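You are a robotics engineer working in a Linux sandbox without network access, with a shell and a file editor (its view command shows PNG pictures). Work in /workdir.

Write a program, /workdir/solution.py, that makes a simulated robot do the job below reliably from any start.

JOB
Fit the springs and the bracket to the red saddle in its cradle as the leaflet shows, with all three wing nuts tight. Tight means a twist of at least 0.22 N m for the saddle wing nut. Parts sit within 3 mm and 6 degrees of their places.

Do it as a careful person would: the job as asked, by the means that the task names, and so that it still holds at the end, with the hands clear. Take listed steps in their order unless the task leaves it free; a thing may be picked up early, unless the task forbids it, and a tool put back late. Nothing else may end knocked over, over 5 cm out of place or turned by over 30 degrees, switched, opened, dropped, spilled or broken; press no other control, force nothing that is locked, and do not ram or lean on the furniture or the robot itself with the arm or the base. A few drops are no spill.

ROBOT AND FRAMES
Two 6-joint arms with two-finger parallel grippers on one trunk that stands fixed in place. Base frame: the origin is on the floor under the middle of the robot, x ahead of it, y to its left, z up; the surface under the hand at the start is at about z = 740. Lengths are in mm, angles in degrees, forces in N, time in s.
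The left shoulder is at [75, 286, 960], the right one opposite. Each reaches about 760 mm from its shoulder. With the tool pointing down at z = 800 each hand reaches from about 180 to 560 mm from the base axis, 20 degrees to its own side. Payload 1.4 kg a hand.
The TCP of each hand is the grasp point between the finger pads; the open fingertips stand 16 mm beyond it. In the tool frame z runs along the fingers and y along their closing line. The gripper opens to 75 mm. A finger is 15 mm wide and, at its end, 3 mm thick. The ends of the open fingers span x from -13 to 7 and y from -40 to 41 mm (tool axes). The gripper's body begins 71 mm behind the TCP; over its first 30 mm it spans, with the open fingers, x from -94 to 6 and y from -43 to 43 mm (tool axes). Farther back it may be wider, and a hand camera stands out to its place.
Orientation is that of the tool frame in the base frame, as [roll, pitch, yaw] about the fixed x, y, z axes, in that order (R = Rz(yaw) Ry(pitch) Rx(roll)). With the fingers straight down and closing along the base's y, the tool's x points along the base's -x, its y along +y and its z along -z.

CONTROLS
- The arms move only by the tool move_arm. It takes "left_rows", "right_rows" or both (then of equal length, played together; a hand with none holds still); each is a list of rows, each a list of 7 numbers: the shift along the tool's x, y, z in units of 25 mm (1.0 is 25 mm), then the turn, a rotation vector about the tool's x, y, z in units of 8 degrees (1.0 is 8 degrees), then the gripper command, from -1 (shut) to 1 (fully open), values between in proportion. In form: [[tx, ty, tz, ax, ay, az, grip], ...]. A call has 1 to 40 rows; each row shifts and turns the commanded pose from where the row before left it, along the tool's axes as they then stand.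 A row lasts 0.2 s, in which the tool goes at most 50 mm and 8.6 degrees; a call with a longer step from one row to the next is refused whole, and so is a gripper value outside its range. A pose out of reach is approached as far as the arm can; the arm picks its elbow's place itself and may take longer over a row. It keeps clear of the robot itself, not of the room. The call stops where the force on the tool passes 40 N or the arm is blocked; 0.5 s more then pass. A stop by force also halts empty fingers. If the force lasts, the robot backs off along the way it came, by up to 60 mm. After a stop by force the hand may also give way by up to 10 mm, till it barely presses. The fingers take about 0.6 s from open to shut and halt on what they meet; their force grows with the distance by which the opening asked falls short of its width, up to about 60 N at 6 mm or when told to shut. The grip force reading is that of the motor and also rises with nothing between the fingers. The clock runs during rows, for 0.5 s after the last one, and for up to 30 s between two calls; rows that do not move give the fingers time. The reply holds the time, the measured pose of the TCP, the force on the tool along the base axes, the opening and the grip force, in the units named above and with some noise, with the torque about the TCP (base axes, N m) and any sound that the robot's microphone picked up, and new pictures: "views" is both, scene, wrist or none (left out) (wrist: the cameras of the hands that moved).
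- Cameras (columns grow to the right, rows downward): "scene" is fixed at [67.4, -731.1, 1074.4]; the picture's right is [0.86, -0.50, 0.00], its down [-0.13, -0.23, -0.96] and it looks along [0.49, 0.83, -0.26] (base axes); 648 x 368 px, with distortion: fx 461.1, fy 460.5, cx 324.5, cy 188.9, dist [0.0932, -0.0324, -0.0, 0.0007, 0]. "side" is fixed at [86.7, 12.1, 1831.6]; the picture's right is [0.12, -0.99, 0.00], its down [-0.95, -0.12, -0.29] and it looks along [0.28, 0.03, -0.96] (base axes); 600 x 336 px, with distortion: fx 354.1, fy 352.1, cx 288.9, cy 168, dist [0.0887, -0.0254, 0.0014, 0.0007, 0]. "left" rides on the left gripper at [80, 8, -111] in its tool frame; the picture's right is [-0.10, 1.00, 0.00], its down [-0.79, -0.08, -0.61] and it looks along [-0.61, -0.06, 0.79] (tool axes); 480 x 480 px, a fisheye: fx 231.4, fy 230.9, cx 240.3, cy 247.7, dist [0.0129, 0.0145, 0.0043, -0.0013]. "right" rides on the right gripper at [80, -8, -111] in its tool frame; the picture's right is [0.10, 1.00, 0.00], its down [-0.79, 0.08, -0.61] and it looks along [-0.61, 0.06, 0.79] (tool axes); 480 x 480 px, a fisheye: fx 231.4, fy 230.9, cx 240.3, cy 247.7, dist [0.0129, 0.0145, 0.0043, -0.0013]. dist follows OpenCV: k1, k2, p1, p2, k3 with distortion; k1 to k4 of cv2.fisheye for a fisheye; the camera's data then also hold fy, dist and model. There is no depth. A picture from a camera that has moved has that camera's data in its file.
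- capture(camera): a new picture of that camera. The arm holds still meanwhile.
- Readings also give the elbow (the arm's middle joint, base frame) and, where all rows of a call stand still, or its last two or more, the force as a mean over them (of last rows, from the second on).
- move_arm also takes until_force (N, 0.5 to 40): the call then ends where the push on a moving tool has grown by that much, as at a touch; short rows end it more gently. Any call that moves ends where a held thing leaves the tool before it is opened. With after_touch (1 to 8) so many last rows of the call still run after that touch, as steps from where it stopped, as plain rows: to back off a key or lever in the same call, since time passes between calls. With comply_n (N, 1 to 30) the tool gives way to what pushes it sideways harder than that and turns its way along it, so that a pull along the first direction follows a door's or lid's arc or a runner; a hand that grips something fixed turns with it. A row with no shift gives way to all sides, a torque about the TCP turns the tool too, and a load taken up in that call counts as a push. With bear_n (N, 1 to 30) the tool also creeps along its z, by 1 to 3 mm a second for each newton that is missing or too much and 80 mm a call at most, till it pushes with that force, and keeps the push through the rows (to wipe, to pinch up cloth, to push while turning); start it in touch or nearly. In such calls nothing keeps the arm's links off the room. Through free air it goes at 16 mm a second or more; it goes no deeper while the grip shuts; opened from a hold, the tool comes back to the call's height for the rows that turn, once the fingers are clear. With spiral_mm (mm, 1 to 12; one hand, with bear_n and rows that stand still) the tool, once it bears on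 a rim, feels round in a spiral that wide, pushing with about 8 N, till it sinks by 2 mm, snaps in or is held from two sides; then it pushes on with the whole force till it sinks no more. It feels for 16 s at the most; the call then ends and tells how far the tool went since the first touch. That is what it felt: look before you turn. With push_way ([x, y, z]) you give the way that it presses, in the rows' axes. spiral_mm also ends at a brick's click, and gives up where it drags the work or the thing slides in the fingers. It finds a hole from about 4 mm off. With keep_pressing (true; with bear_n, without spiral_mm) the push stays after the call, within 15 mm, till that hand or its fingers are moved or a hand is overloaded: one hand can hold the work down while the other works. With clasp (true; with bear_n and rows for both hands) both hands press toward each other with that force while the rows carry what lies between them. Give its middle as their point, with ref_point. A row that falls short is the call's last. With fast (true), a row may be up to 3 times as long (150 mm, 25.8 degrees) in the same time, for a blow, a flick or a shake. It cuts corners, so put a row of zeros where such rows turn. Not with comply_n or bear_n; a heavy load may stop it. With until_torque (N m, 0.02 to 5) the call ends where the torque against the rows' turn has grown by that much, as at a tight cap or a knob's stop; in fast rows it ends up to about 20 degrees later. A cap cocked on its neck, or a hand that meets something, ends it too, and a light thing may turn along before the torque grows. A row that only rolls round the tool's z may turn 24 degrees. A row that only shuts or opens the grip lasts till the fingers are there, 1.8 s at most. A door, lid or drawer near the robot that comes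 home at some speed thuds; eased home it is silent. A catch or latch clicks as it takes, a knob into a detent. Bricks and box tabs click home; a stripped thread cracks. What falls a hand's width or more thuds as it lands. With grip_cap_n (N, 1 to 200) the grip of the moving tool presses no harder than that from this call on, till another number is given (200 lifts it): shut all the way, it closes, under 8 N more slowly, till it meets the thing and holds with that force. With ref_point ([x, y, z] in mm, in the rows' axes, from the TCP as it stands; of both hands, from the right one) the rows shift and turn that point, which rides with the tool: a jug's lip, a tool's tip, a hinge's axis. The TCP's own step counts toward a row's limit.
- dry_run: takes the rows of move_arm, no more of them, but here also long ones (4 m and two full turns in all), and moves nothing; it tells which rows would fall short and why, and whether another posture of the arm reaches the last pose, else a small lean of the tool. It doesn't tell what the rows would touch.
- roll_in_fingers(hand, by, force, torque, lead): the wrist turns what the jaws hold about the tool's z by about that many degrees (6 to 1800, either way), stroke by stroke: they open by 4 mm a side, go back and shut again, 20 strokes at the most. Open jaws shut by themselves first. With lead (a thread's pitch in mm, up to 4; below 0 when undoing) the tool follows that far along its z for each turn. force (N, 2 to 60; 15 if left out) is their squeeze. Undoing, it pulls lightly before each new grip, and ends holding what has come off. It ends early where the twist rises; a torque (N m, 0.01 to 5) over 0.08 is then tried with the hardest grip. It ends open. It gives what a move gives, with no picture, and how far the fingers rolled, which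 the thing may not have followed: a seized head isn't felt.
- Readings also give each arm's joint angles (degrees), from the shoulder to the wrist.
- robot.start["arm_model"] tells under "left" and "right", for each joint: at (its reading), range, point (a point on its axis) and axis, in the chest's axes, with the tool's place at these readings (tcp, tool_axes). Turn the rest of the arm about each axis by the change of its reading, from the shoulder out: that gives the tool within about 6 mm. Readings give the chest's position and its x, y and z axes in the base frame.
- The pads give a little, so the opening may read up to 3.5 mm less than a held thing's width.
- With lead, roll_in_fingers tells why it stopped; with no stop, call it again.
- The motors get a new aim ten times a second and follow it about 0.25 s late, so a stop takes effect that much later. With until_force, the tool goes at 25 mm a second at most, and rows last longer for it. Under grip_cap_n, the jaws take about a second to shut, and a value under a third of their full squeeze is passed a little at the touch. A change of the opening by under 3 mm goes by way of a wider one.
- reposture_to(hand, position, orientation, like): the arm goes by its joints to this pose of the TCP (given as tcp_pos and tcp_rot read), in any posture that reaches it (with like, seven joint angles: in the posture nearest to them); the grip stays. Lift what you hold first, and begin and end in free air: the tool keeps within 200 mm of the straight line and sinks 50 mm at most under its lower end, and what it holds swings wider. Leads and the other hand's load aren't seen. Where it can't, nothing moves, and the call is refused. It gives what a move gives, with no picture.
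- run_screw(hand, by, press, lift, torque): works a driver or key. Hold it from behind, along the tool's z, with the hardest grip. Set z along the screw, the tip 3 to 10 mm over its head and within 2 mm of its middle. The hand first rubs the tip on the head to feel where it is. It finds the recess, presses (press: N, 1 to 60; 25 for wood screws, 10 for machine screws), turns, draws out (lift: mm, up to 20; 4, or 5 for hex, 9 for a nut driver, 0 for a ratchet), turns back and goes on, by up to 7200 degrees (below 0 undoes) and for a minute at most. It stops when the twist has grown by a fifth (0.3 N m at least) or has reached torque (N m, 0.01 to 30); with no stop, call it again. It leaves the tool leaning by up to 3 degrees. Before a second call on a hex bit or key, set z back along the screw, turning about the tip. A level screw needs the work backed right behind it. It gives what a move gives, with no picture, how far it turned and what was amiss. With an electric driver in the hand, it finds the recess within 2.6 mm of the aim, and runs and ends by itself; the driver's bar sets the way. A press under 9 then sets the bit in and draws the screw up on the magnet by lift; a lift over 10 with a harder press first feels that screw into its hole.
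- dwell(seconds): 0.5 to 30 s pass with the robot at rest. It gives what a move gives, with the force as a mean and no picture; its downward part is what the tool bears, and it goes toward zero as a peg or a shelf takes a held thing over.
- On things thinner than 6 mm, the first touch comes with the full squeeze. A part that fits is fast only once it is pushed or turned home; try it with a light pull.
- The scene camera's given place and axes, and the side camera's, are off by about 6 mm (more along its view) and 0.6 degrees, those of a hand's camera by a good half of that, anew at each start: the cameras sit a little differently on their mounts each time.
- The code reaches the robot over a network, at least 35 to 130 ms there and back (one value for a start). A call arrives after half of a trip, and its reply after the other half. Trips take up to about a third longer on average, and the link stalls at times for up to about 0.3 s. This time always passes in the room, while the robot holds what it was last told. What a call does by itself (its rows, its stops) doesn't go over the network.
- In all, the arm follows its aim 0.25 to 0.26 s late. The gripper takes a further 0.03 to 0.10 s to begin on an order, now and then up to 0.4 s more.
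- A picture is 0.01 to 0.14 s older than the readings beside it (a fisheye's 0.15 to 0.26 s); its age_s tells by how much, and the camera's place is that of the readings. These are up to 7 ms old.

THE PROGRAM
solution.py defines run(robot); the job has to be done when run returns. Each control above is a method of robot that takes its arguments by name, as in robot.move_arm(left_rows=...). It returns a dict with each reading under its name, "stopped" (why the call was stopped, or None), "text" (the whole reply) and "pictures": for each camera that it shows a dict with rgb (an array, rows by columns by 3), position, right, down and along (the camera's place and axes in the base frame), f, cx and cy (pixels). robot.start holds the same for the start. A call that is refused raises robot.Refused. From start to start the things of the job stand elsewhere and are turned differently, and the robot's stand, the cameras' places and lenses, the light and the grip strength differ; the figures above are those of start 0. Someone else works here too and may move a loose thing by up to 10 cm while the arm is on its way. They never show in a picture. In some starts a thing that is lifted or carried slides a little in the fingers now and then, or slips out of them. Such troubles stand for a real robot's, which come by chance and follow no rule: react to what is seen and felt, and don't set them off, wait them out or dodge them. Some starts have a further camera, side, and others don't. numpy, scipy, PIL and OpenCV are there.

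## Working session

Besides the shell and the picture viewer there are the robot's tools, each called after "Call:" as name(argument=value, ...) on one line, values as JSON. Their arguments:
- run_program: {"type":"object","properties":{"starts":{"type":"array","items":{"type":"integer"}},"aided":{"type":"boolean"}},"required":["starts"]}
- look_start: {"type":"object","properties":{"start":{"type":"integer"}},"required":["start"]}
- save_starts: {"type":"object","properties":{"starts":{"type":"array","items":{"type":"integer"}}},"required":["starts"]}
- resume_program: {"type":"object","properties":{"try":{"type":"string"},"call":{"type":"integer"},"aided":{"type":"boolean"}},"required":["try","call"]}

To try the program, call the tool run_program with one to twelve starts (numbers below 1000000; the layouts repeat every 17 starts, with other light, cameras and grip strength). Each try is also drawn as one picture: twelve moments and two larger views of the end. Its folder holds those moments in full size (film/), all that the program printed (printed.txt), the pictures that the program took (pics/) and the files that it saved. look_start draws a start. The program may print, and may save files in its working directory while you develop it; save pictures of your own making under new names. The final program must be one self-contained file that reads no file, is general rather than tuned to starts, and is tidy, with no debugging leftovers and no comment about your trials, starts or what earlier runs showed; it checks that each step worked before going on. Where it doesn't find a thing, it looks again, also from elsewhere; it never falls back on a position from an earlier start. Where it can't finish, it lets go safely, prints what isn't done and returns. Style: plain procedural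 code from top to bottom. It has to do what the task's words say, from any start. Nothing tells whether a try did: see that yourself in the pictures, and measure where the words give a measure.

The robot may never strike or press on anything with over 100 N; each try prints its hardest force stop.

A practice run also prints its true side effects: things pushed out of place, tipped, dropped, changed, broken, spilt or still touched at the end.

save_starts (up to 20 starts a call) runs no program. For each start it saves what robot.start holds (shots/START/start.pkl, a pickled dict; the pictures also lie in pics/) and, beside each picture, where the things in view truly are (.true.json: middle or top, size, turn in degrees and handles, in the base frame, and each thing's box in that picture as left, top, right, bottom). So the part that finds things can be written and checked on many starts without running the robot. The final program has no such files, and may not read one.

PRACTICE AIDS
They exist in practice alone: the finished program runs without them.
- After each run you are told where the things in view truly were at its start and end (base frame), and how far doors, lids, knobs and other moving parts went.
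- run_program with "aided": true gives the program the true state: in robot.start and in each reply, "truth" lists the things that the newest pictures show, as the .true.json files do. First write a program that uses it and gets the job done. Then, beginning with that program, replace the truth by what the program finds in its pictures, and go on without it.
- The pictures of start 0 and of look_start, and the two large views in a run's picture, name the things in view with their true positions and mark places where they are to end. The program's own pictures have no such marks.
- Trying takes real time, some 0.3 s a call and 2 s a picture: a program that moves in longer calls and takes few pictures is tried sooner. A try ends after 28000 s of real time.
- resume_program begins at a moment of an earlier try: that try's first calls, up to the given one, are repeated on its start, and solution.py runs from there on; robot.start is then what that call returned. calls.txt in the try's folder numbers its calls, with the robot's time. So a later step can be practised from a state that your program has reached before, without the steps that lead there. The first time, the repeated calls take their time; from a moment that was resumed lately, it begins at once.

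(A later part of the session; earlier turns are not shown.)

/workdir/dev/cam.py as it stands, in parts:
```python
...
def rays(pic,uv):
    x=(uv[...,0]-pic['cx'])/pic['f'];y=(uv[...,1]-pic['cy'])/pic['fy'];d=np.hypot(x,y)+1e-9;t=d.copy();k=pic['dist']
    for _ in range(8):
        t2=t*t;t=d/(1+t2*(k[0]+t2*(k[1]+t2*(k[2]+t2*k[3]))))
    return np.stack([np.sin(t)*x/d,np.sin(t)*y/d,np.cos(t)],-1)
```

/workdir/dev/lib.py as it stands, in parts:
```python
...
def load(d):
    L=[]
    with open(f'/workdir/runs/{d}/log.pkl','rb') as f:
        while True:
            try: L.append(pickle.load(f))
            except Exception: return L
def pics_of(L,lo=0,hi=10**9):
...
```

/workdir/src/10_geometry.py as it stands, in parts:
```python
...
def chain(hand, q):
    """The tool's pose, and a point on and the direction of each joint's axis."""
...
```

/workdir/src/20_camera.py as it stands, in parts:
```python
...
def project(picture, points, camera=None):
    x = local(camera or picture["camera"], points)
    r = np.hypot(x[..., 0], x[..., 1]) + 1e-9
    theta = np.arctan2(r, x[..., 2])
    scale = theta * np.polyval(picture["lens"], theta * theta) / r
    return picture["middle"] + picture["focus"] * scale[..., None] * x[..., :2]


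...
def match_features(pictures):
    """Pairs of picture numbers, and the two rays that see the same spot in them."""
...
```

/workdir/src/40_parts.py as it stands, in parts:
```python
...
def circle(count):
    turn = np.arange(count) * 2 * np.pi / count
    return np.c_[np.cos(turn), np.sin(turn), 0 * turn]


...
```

View /workdir/tmp/a.png

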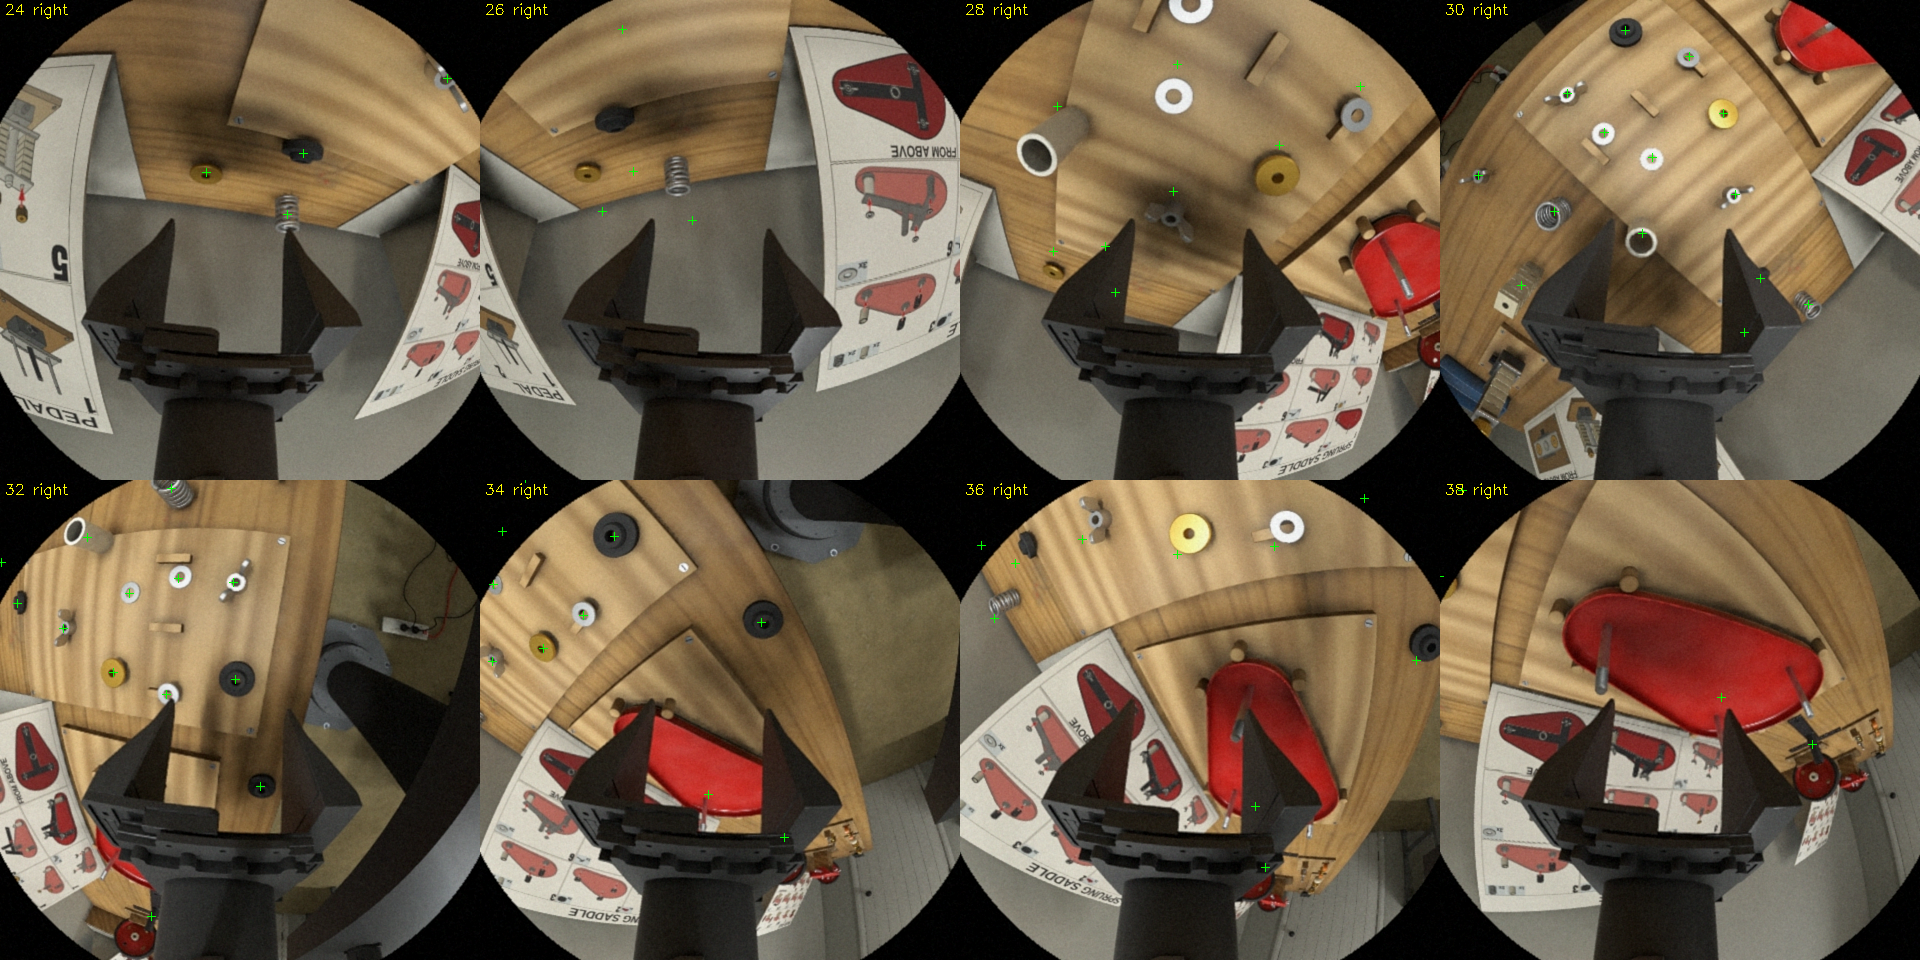

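```bash
cd /workdir && cat > tmp/c.py <<'E'
exec(open('dev/lib.py').read())
def boxes(p):
    d=[]
    for t in p['truth']:
        b=t.get('box') or t.get('box_px') 
        if t['name'] in ('rubber pad','spring cup','saddle washer','saddle wing nut','coil spring','nose spacer') and b and 0<min(b) and max(b)<479:
            d.append(np.array([(b[0]+b[2])/2,(b[1]+b[3])/2])-project(p,np.array(t['centre'])))
    return np.median(d,0) if d else None,len(d)
L=load('006_start17');print([e for e in L if e['kind']=='pic'][10]['truth'][0])
for s in (17,24,27,18):
  L=load('006_start%d'%s);P=pics_of(L,0,59)
  M=match_features(P);pairs,rays=M
  e=np.array([p['camera'][0] for p in P])[pairs];d=(np.array([p['camera'][1] for p in P])[pairs]@rays[...,None])[...,0]
  X=e+d*(745-e[...,2:])/d[...,2:];ap=np.linalg.norm(X[:,0]-X[:,1],axis=1)
  ct=[l.split() for l in open('runs/006_start%d/calls.txt'%s)];ct={int(c[0]):float(c[1]) for c in ct if c[0].isdigit()}
  for i,p in enumerate(P):
      k=(pairs==i).any(1)
      if i>7: print(s,p['n'],k.sum(),'%.1f'%(np.median(ap[k]) if k.any() else -1),'dt %.1f'%(ct[p['n']-1]-ct[p['n']-2]),p['q'],p['q']-P[i-1]['q'])
E
python tmp/c.py
```

```text
{'name': 'rubber pad', 'centre': [303.0, 40.0, 746.0], 'size': [32.0, 32.0, 13.0], 'yaw': 40.0, 'tilt': 0, 'foot_top_z': [740.0, 753.0]}
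17 20 339 7.6 dt 6.0 [ 7.85 39.01 91.88 51.43 -0.42 -1.95] [-2.37 28.31 -2.72 -8.48 -0.3  -2.26]
17 22 192 12.0 dt 2.5 [  1.85  44.94  76.04  50.85 -15.4  -51.33] [ -6.     5.93 -15.84  -0.58 -14.98 -49.38]
17 24 95 10.2 dt 2.5 [ 9.18 66.26 41.64 38.47 -0.25 -2.93] [  7.34  21.32 -34.4  -12.38  15.15  48.4 ]
17 26 90 64.2 dt 1.9 [18.8  76.6  21.89 49.99  8.19 26.33] [  9.61  10.34 -19.74  11.52   8.44  29.26]
17 28 249 42.6 dt 2.3 [22.3  66.6  40.84 60.74  0.07 -2.54] [  3.5   -9.99  18.95  10.75  -8.13 -28.88]
17 30 540 9.0 dt 3.2 [  3.72  66.08  39.74  82.81 -19.38  47.74] [-18.58  -0.52  -1.1   22.07 -19.44  50.28]
17 32 653 5.1 dt 4.7 [ 49.32  41.2   88.34  57.8   13.49 -44.78] [ 45.6  -24.88  48.6  -25.    32.87 -92.52]
17 34 411 5.1 dt 2.5 [48.59 48.79 69.99 52.82 -0.36 -3.77] [ -0.73   7.59 -18.36  -4.98 -13.85  41.01]
17 36 566 30.2 dt 1.9 [ 42.88  70.62  30.11  67.76  11.11 -27.35] [ -5.71  21.82 -39.88  14.93  11.46 -23.59]
17 38 345 8.6 dt 2.5 [42.31 69.91 28.21 59.18 -6.64  9.39] [ -0.57  -0.7   -1.9   -8.58 -17.75  36.74]
17 41 137 5.3 dt 3.0 [28.07 58.85 44.12 74.16  1.35 -3.03] [-14.25 -11.07  15.91  14.98   7.99 -12.42]
17 43 137 4.2 dt 2.9 [ 39.83  45.02  78.58  48.3   19.62 -50.16] [ 11.77 -13.82  34.47 -25.86  18.27 -47.13]
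17 45 183 6.2 dt 5.1 [-19.27  50.22  70.12  65.14 -12.06  41.62] [-59.11   5.2   -8.46  16.84 -31.68  91.78]
17 47 293 7.2 dt 2.9 [-6.46 39.56 87.47 34.1   1.73 -1.95] [ 12.81 -10.66  17.35 -31.04  13.8  -43.57]
17 49 331 9.9 dt 2.5 [ -0.1   31.68 102.06  50.46  11.41 -27.63] [  6.36  -7.88  14.59  16.35   9.68 -25.68]
17 51 227 16.8 dt 2.2 [ -0.29  54.35  64.39  78.72  12.78 -53.26] [ -0.18  22.67 -37.67  28.27   1.36 -25.63]
17 53 243 26.1 dt 3.7 [-39.13  48.26  74.07  60.32   1.39  -1.93] [-38.85  -6.09   9.68 -18.4  -11.39  51.32]
17 55 429 13.3 dt 2.3 [-41.92  43.1   81.3   39.58 -10.69  30.7 ] [ -2.79  -5.16   7.23 -20.74 -12.08  32.64]
17 57 472 5.9 dt 2.1 [-48.03  65.03  40.06  61.66   1.63  -1.59] [ -6.11  21.93 -41.24  22.07  12.32 -32.3 ]
17 59 399 6.9 dt 2.3 [-31.67  62.65  47.    43.99  14.24 -24.54] [ 16.36  -2.38   6.94 -17.67  12.61 -22.95]
24 20 190 6.4 dt 5.5 [ 19.96  28.17 108.56  40.25  -0.38   2.26] [  9.53  17.79  13.3  -19.1   -0.19   1.84]
24 22 135 12.7 dt 2.5 [  9.69  31.18  99.01  36.99 -14.82 -47.49] [-10.27   3.01  -9.55  -3.27 -14.44 -49.74]
24 24 151 7.8 dt 2.5 [15.4  63.79 42.69 45.01 -0.32  0.88] [  5.72  32.61 -56.32   8.03  14.5   48.37]
24 26 219 7.8 dt 1.9 [25.33 67.96 34.09 44.3   8.7  31.36] [ 9.92  4.17 -8.6  -0.72  9.02 30.47]
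24 28 547 4.9 dt 2.5 [31.16 60.93 50.8  56.16  0.01  1.92] [  5.84  -7.02  16.71  11.86  -8.68 -29.43]
24 30 653 5.1 dt 3.1 [ 12.27  54.28  66.8   63.59 -19.12  50.64] [-18.89  -6.66  16.     7.43 -19.13  48.72]
24 32 632 4.9 dt 4.9 [ 63.69  36.01  94.32  51.76  13.32 -38.47] [ 51.42 -18.26  27.52 -11.83  32.44 -89.11]
24 34 432 5.9 dt 3.0 [59.65 47.83 70.08 48.49  0.14  1.41] [ -4.03  11.81 -24.24  -3.27 -13.18  39.88]
24 36 598 5.5 dt 1.8 [ 53.01  60.87  46.98  55.67  11.74 -21.44] [ -6.65  13.05 -23.09   7.18  11.6  -22.86]
24 38 386 6.3 dt 2.8 [ 46.58  63.6   40.61  48.5  -12.18  27.43] [ -6.42   2.72  -6.38  -7.18 -23.92  48.87]
24 41 161 5.5 dt 3.2 [36.68 61.77 38.75 80.19 -0.07 -2.42] [ -9.9   -1.83  -1.86  31.69  12.11 -29.84]
24 43 202 4.0 dt 3.2 [ 49.39  36.41  90.35  42.31  17.69 -49.03] [ 12.71 -25.36  51.61 -37.87  17.76 -46.61]
24 45 214 5.0 dt 5.3 [-14.88  38.82  90.97  56.   -13.96  39.25] [-64.27   2.41   0.62  13.68 -31.65  88.28]
24 47 334 6.6 dt 2.9 [ -0.94  28.1  107.33  24.59  -0.8   -2.2 ] [ 13.94 -10.72  16.35 -31.41  13.16 -41.45]
24 49 281 9.7 dt 2.4 [ 10.31  20.03 120.89  42.48   9.44 -25.36] [ 11.24  -8.07  13.56  17.89  10.24 -23.16]
24 51 420 8.1 dt 2.1 [  3.94  38.96  90.    54.45  20.18 -54.15] [ -6.36  18.93 -30.89  11.97  10.74 -28.79]
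24 53 261 20.2 dt 3.7 [-39.69  33.01 100.91  47.37   0.25  -2.29] [-43.64  -5.95  10.91  -7.08 -19.93  51.86]
24 55 506 10.0 dt 2.3 [-43.1   29.32 104.5   29.46 -13.55  28.75] [ -3.41  -3.69   3.59 -17.91 -13.8   31.04]
24 57 681 6.9 dt 2.1 [-49.49  43.84  79.72  41.75  -0.48  -1.06] [ -6.4   14.52 -24.78  12.29  13.08 -29.81]
24 59 644 6.1 dt 2.2 [-30.9   47.2   72.5   37.21  12.44 -22.34] [ 18.59   3.36  -7.22  -4.53  12.92 -21.28]
27 20 146 8.4 dt 5.6 [ 24.57  19.3  121.17  39.03   1.44   3.98] [ 14.38   8.56  26.73 -20.89   1.89   3.79]
27 22 150 13.8 dt 2.5 [ 11.28  21.99 112.7   35.23 -12.85 -45.53] [-13.3    2.69  -8.47  -3.8  -14.29 -49.5 ]
27 24 138 9.4 dt 2.5 [16.85 55.37 56.88 46.8   1.59  2.57] [  5.58  33.38 -55.82  11.58  14.44  48.1 ]
27 26 94 5.3 dt 1.8 [26.96 63.5  42.95 47.71 11.   33.32] [ 10.11   8.13 -13.93   0.91   9.42  30.75]
27 28 464 4.5 dt 2.4 [34.77 47.89 71.82 49.01  2.22  3.6 ] [  7.8  -15.61  28.87   1.3   -8.78 -29.73]
27 30 669 4.1 dt 3.0 [ 14.83  45.24  82.35  60.07 -17.07  50.37] [-19.94  -2.65  10.53  11.06 -19.29  46.77]
27 32 654 3.5 dt 4.7 [ 72.06  28.08 101.95  55.78  15.22 -35.93] [ 57.24 -17.16  19.6   -4.29  32.28 -86.3 ]
27 34 421 5.5 dt 2.7 [65.73 43.44 75.52 50.83  2.1   2.79] [ -6.33  15.37 -26.43  -4.95 -13.11  38.73]
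27 36 630 5.2 dt 1.9 [ 57.75  42.07  78.22  41.8   14.43 -20.58] [ -7.98  -1.37   2.71  -9.03  12.32 -23.37]
27 38 414 6.5 dt 2.9 [ 50.1   53.8   52.73  48.7  -10.83  28.41] [ -7.65  11.73 -25.49   6.9  -25.26  48.99]
27 41 121 5.3 dt 2.7 [41.74 45.89 67.39 63.6   0.21 -3.46] [ -8.36  -7.91  14.66  14.9   11.05 -31.87]
27 43 137 4.5 dt 2.9 [ 56.58  29.32 102.87  35.97  19.04 -46.83] [ 14.84 -16.58  35.48 -27.63  18.83 -43.37]
27 45 231 6.0 dt 5.5 [-17.74  27.02 109.89  45.54 -13.47  33.79] [-74.33  -2.3    7.02   9.58 -32.51  80.62]
27 47 295 8.4 dt 2.9 [ -1.3   15.58 124.27  16.5   -0.17  -4.03] [ 16.44 -11.44  14.38 -29.04  13.3  -37.83]
27 49 225 12.4 dt 2.7 [ 12.65   8.14 135.16  36.88   9.62 -22.94] [ 13.95  -7.45  10.9   20.38   9.78 -18.91]
27 51 453 8.8 dt 2.1 [  3.93  26.82 108.52  45.26  20.49 -52.95] [ -8.71  18.69 -26.65   8.38  10.87 -30.01]
27 53 147 29.2 dt 3.7 [-48.46  25.81 114.94  36.75   0.84  -5.96] [-52.39  -1.01   6.42  -8.51 -19.65  46.99]
27 55 383 12.1 dt 2.4 [-49.44  25.91 110.45  29.12 -13.01  23.24] [ -0.98   0.1   -4.49  -7.63 -13.86  29.2 ]
27 57 545 5.5 dt 2.1 [-57.11  34.32  94.97  32.05  -0.17  -4.94] [ -7.67   8.41 -15.48   2.93  12.85 -28.18]
27 59 481 5.8 dt 2.3 [-36.12  43.69  79.13  34.34  12.17 -24.29] [ 20.99   9.36 -15.84   2.29  12.34 -19.35]
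18 20 141 6.8 dt 5.8 [-0.66 46.6  77.46 55.56 -0.51 -1.86] [-10.65  36.27 -17.41  -3.94  -0.19  -2.14]
18 22 147 12.9 dt 2.9 [ -3.61  55.97  55.39  57.5  -15.27 -50.56] [ -2.95   9.37 -22.07   1.94 -14.75 -48.7 ]
18 24 134 6.6 dt 2.5 [ 4.37 74.62 21.36 48.31 -0.8  -2.79] [  7.97  18.65 -34.04  -9.18  14.46  47.77]
18 26 96 3.6 dt 2.0 [13.69 74.55 27.65 36.96  7.13 25.9 ] [  9.32  -0.07   6.3  -11.36   7.93  28.68]
18 28 295 5.3 dt 2.3 [15.82 63.84 46.51 49.74 -0.17 -1.86] [  2.13 -10.7   18.86  12.78  -7.3  -27.76]
18 30 350 5.4 dt 3.4 [ -3.77  62.69  46.73  71.69 -21.08  49.85] [-19.59  -1.16   0.22  21.95 -20.91  51.72]
18 32 479 4.2 dt 4.7 [ 38.89  43.78  83.92  56.8   13.38 -44.69] [ 42.66 -18.91  37.2  -14.89  34.46 -94.55]
18 34 395 4.8 dt 2.5 [40.1  46.63 73.48 48.79 -0.28 -2.45] [  1.21   2.85 -10.44  -8.02 -13.66  42.24]
18 36 552 4.1 dt 2.0 [ 36.9   56.99  53.98  49.8   11.43 -27.14] [ -3.2   10.36 -19.51   1.01  11.71 -24.69]
18 38 468 4.5 dt 2.9 [ 31.64  54.82  52.92  48.87 -13.31  23.09] [ -5.26  -2.16  -1.06  -0.93 -24.74  50.23]
18 41 85 3.9 dt 3.4 [20.3  62.17 37.45 72.5   0.49  4.26] [-11.34   7.35 -15.47  23.63  13.8  -18.83]
18 43 79 2.7 dt 3.1 [ 32.    45.5   73.66  46.44  18.71 -42.72] [ 11.7  -16.68  36.21 -26.06  18.21 -46.98]
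18 45 96 5.6 dt 6.6 [-25.02  61.46  48.34  71.25 -13.29  49.11] [-57.02  15.96 -25.32  24.81 -32.    91.83]
18 47 140 8.0 dt 2.9 [-12.62  48.83  70.96  37.15   0.07   4.4 ] [ 12.4  -12.63  22.62 -34.1   13.36 -44.71]
18 49 233 5.2 dt 2.3 [ -9.24  39.6   87.83  51.28  10.43 -23.21] [  3.38  -9.23  16.87  14.13  10.35 -27.61]
18 51 226 11.5 dt 1.9 [ -7.56  67.55  38.88  85.52  11.47 -44.88] [  1.68  27.96 -48.95  34.24   1.04 -21.67]
18 53 284 5.9 dt 3.5 [-41.84  71.94  24.69  79.13   1.56   2.15] [-34.29   4.38 -14.19  -6.39  -9.91  47.03]
18 55 353 9.5 dt 2.4 [-43.87  60.95  46.82  50.72 -12.1   36.5 ] [ -2.02 -10.99  22.13 -28.41 -13.66  34.35]
18 57 465 3.1 dt 1.9 [-47.75  74.65  17.37  58.87  -2.34  10.18] [ -3.88  13.7  -29.45   8.15   9.76 -26.32]
18 59 491 3.6 dt 1.2 [-46.65  75.07  15.93  59.34  -1.15   7.89] [ 1.09  0.42 -1.44  0.47  1.2  -2.28]
```

```bash
cd /workdir && rm -f tmp/a.png && cat > tmp/c.py <<'E'
exec(open('dev/lib.py').read())
im=np.full((4*260,6*260,3),255,np.uint8)
for row,(s,h) in enumerate(((24,'left'),(24,'right'),(27,'left'),(17,'right'))):
  L=[e for e in load('006_start%d'%s) if e['kind']=='move' and e['hand']==h]
  A=[];B=[]
  for e in L:
      (p,R),pts,ax=chain(h,e['q'])
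      tau=((np.cross(p-pts,e['force'])/1000+e['torque'])*ax).sum(1)
      if np.abs(e['aim']-e['q']).max()<1.5: A.append(e['aim']-e['q']);B.append(tau)
  A=np.array(A);B=np.array(B)
  for j in range(6):
      c=np.polyfit(B[:,j],A[:,j],1);print(s,h,j,len(A),'deg/Nm %.3f off %.2f res %.3f tau max %.2f'%(c[0],c[1],np.std(A[:,j]-np.polyval(c,B[:,j])),np.percentile(abs(B[:,j]),95)))
      cv2.rectangle(im,(j*260,row*260),(j*260+259,row*260+259),(0,0,0))
      for k,(a,b) in enumerate(zip(A[:,j],B[:,j])): cv2.circle(im,(int(j*260+130+a*100),int(row*260+130+b/abs(B[:,j]).max()*120)),2,(255-int(255*k/len(A)),0,int(255*k/len(A))),-1)
cv2.imwrite('tmp/a.png',im)
E
python tmp/c.py; grep -h -E "TEXT|STOP" runs/006*/log.txt | cut -c1-330 | head -12
```

```text
24 left 0 81 deg/Nm -0.227 off -0.01 res 0.242 tau max 0.38
24 left 1 81 deg/Nm 0.189 off -0.07 res 0.652 tau max 0.46
24 left 2 81 deg/Nm -0.713 off 0.04 res 0.497 tau max 0.75
24 left 3 81 deg/Nm 0.716 off 0.00 res 0.480 tau max 0.52
24 left 4 81 deg/Nm 0.292 off -0.05 res 0.326 tau max 0.17
24 left 5 81 deg/Nm -1.755 off -0.01 res 0.295 tau max 0.07
24 right 0 24 deg/Nm 0.566 off -0.28 res 0.440 tau max 0.32
24 right 1 24 deg/Nm -0.318 off 0.06 res 0.644 tau max 0.48
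24 right 2 24 deg/Nm -0.229 off 0.29 res 0.659 tau max 0.69
24 right 3 24 deg/Nm -0.293 off -0.09 res 0.378 tau max 0.64
24 right 4 24 deg/Nm -2.485 off -0.17 res 0.356 tau max 0.14
24 right 5 24 deg/Nm -1.295 off 0.11 res 0.512 tau max 0.07
27 left 0 81 deg/Nm -0.160 off 0.12 res 0.259 tau max 0.32
27 left 1 81 deg/Nm 0.412 off 0.15 res 0.534 tau max 0.42
27 left 2 81 deg/Nm -0.862 off 0.02 res 0.295 tau max 0.78
27 left 3 81 deg/Nm 0.912 off -0.23 res 0.298 tau max 0.47
27 left 4 81 deg/Nm 0.073 off 0.12 res 0.313 tau max 0.16
27 left 5 81 deg/Nm -2.298 off 0.14 res 0.373 tau max 0.06
17 right 0 30 deg/Nm -0.094 off 0.18 res 0.320 tau max 0.55
17 right 1 30 deg/Nm -0.392 off -0.19 res 0.593 tau max 0.61
17 right 2 30 deg/Nm -0.792 off 0.58 res 0.460 tau max 0.79
17 right 3 30 deg/Nm 0.246 off -0.35 res 0.463 tau max 0.65
17 right 4 30 deg/Nm -0.407 off -0.12 res 0.269 tau max 0.22
17 right 5 30 deg/Nm -3.870 off 0.14 res 0.331 tau max 0.08
[74 140] STOPPED stopped in row 7 (left hand): the arm was blocked; the commanded pose is now the measured one
[50 94] STOPPED stopped in row 6 (left hand): the force on the tool passed its limit at 45 N (the readings are from after the stop); the commanded pose is now the measured one
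[56 102] TEXT left hand out of reach, approached as far as the arm can: row 6 (row 6: the arm is stretched; short by 27.0 mm and 7.0 degrees)
[58 103] TEXT left hand out of reach, approached as far as the arm can: row 2 (row 2: the arm is stretched; short by 12.0 mm and 4.0 degrees)
[60 117] TEXT left hand out of reach, approached as far as the arm can: row 1 (row 1: the arm can't take that pose from this posture; short by 11.0 mm and 0.0 degrees)
[64 119] TEXT left hand out of reach, approached as far as the arm can: row 1 (row 1: the arm can't take that pose from this posture; short by 35.0 mm and 0.0 degrees)
[68 123] TEXT left hand out of reach, approached as far as the arm can: row 5 (row 5: the arm is stretched; short by 22.0 mm and 2.0 degrees)
[72 126] TEXT left hand out of reach, approached as far as the arm can: row 1 (row 1: the arm is stretched; short by 15.0 mm and 0.0 degrees)
[122 208] TEXT left hand out of reach, approached as far as the arm can: row 14 (row 14: the arm would meet the other arm; short by 12.0 mm and 1.0 degrees)
[31 60] TEXT right hand out of reach, approached as far as the arm can: row 20 (row 20: the arm would meet the robot's body; short by 25.0 mm and 0.0 degrees)
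[79 149] TEXT right hand out of reach, approached as far as the arm can: row 13 (row 13: joint 4 at its end (1 is at the shoulder); short by 29.0 mm and 4.0 degrees)
[85 158] TEXT right hand out of reach, approached as far as the arm can: row 11 (row 11: joint 4 at its end (1 is at the shoulder); short by 22.0 mm and 2.0 degrees)
```

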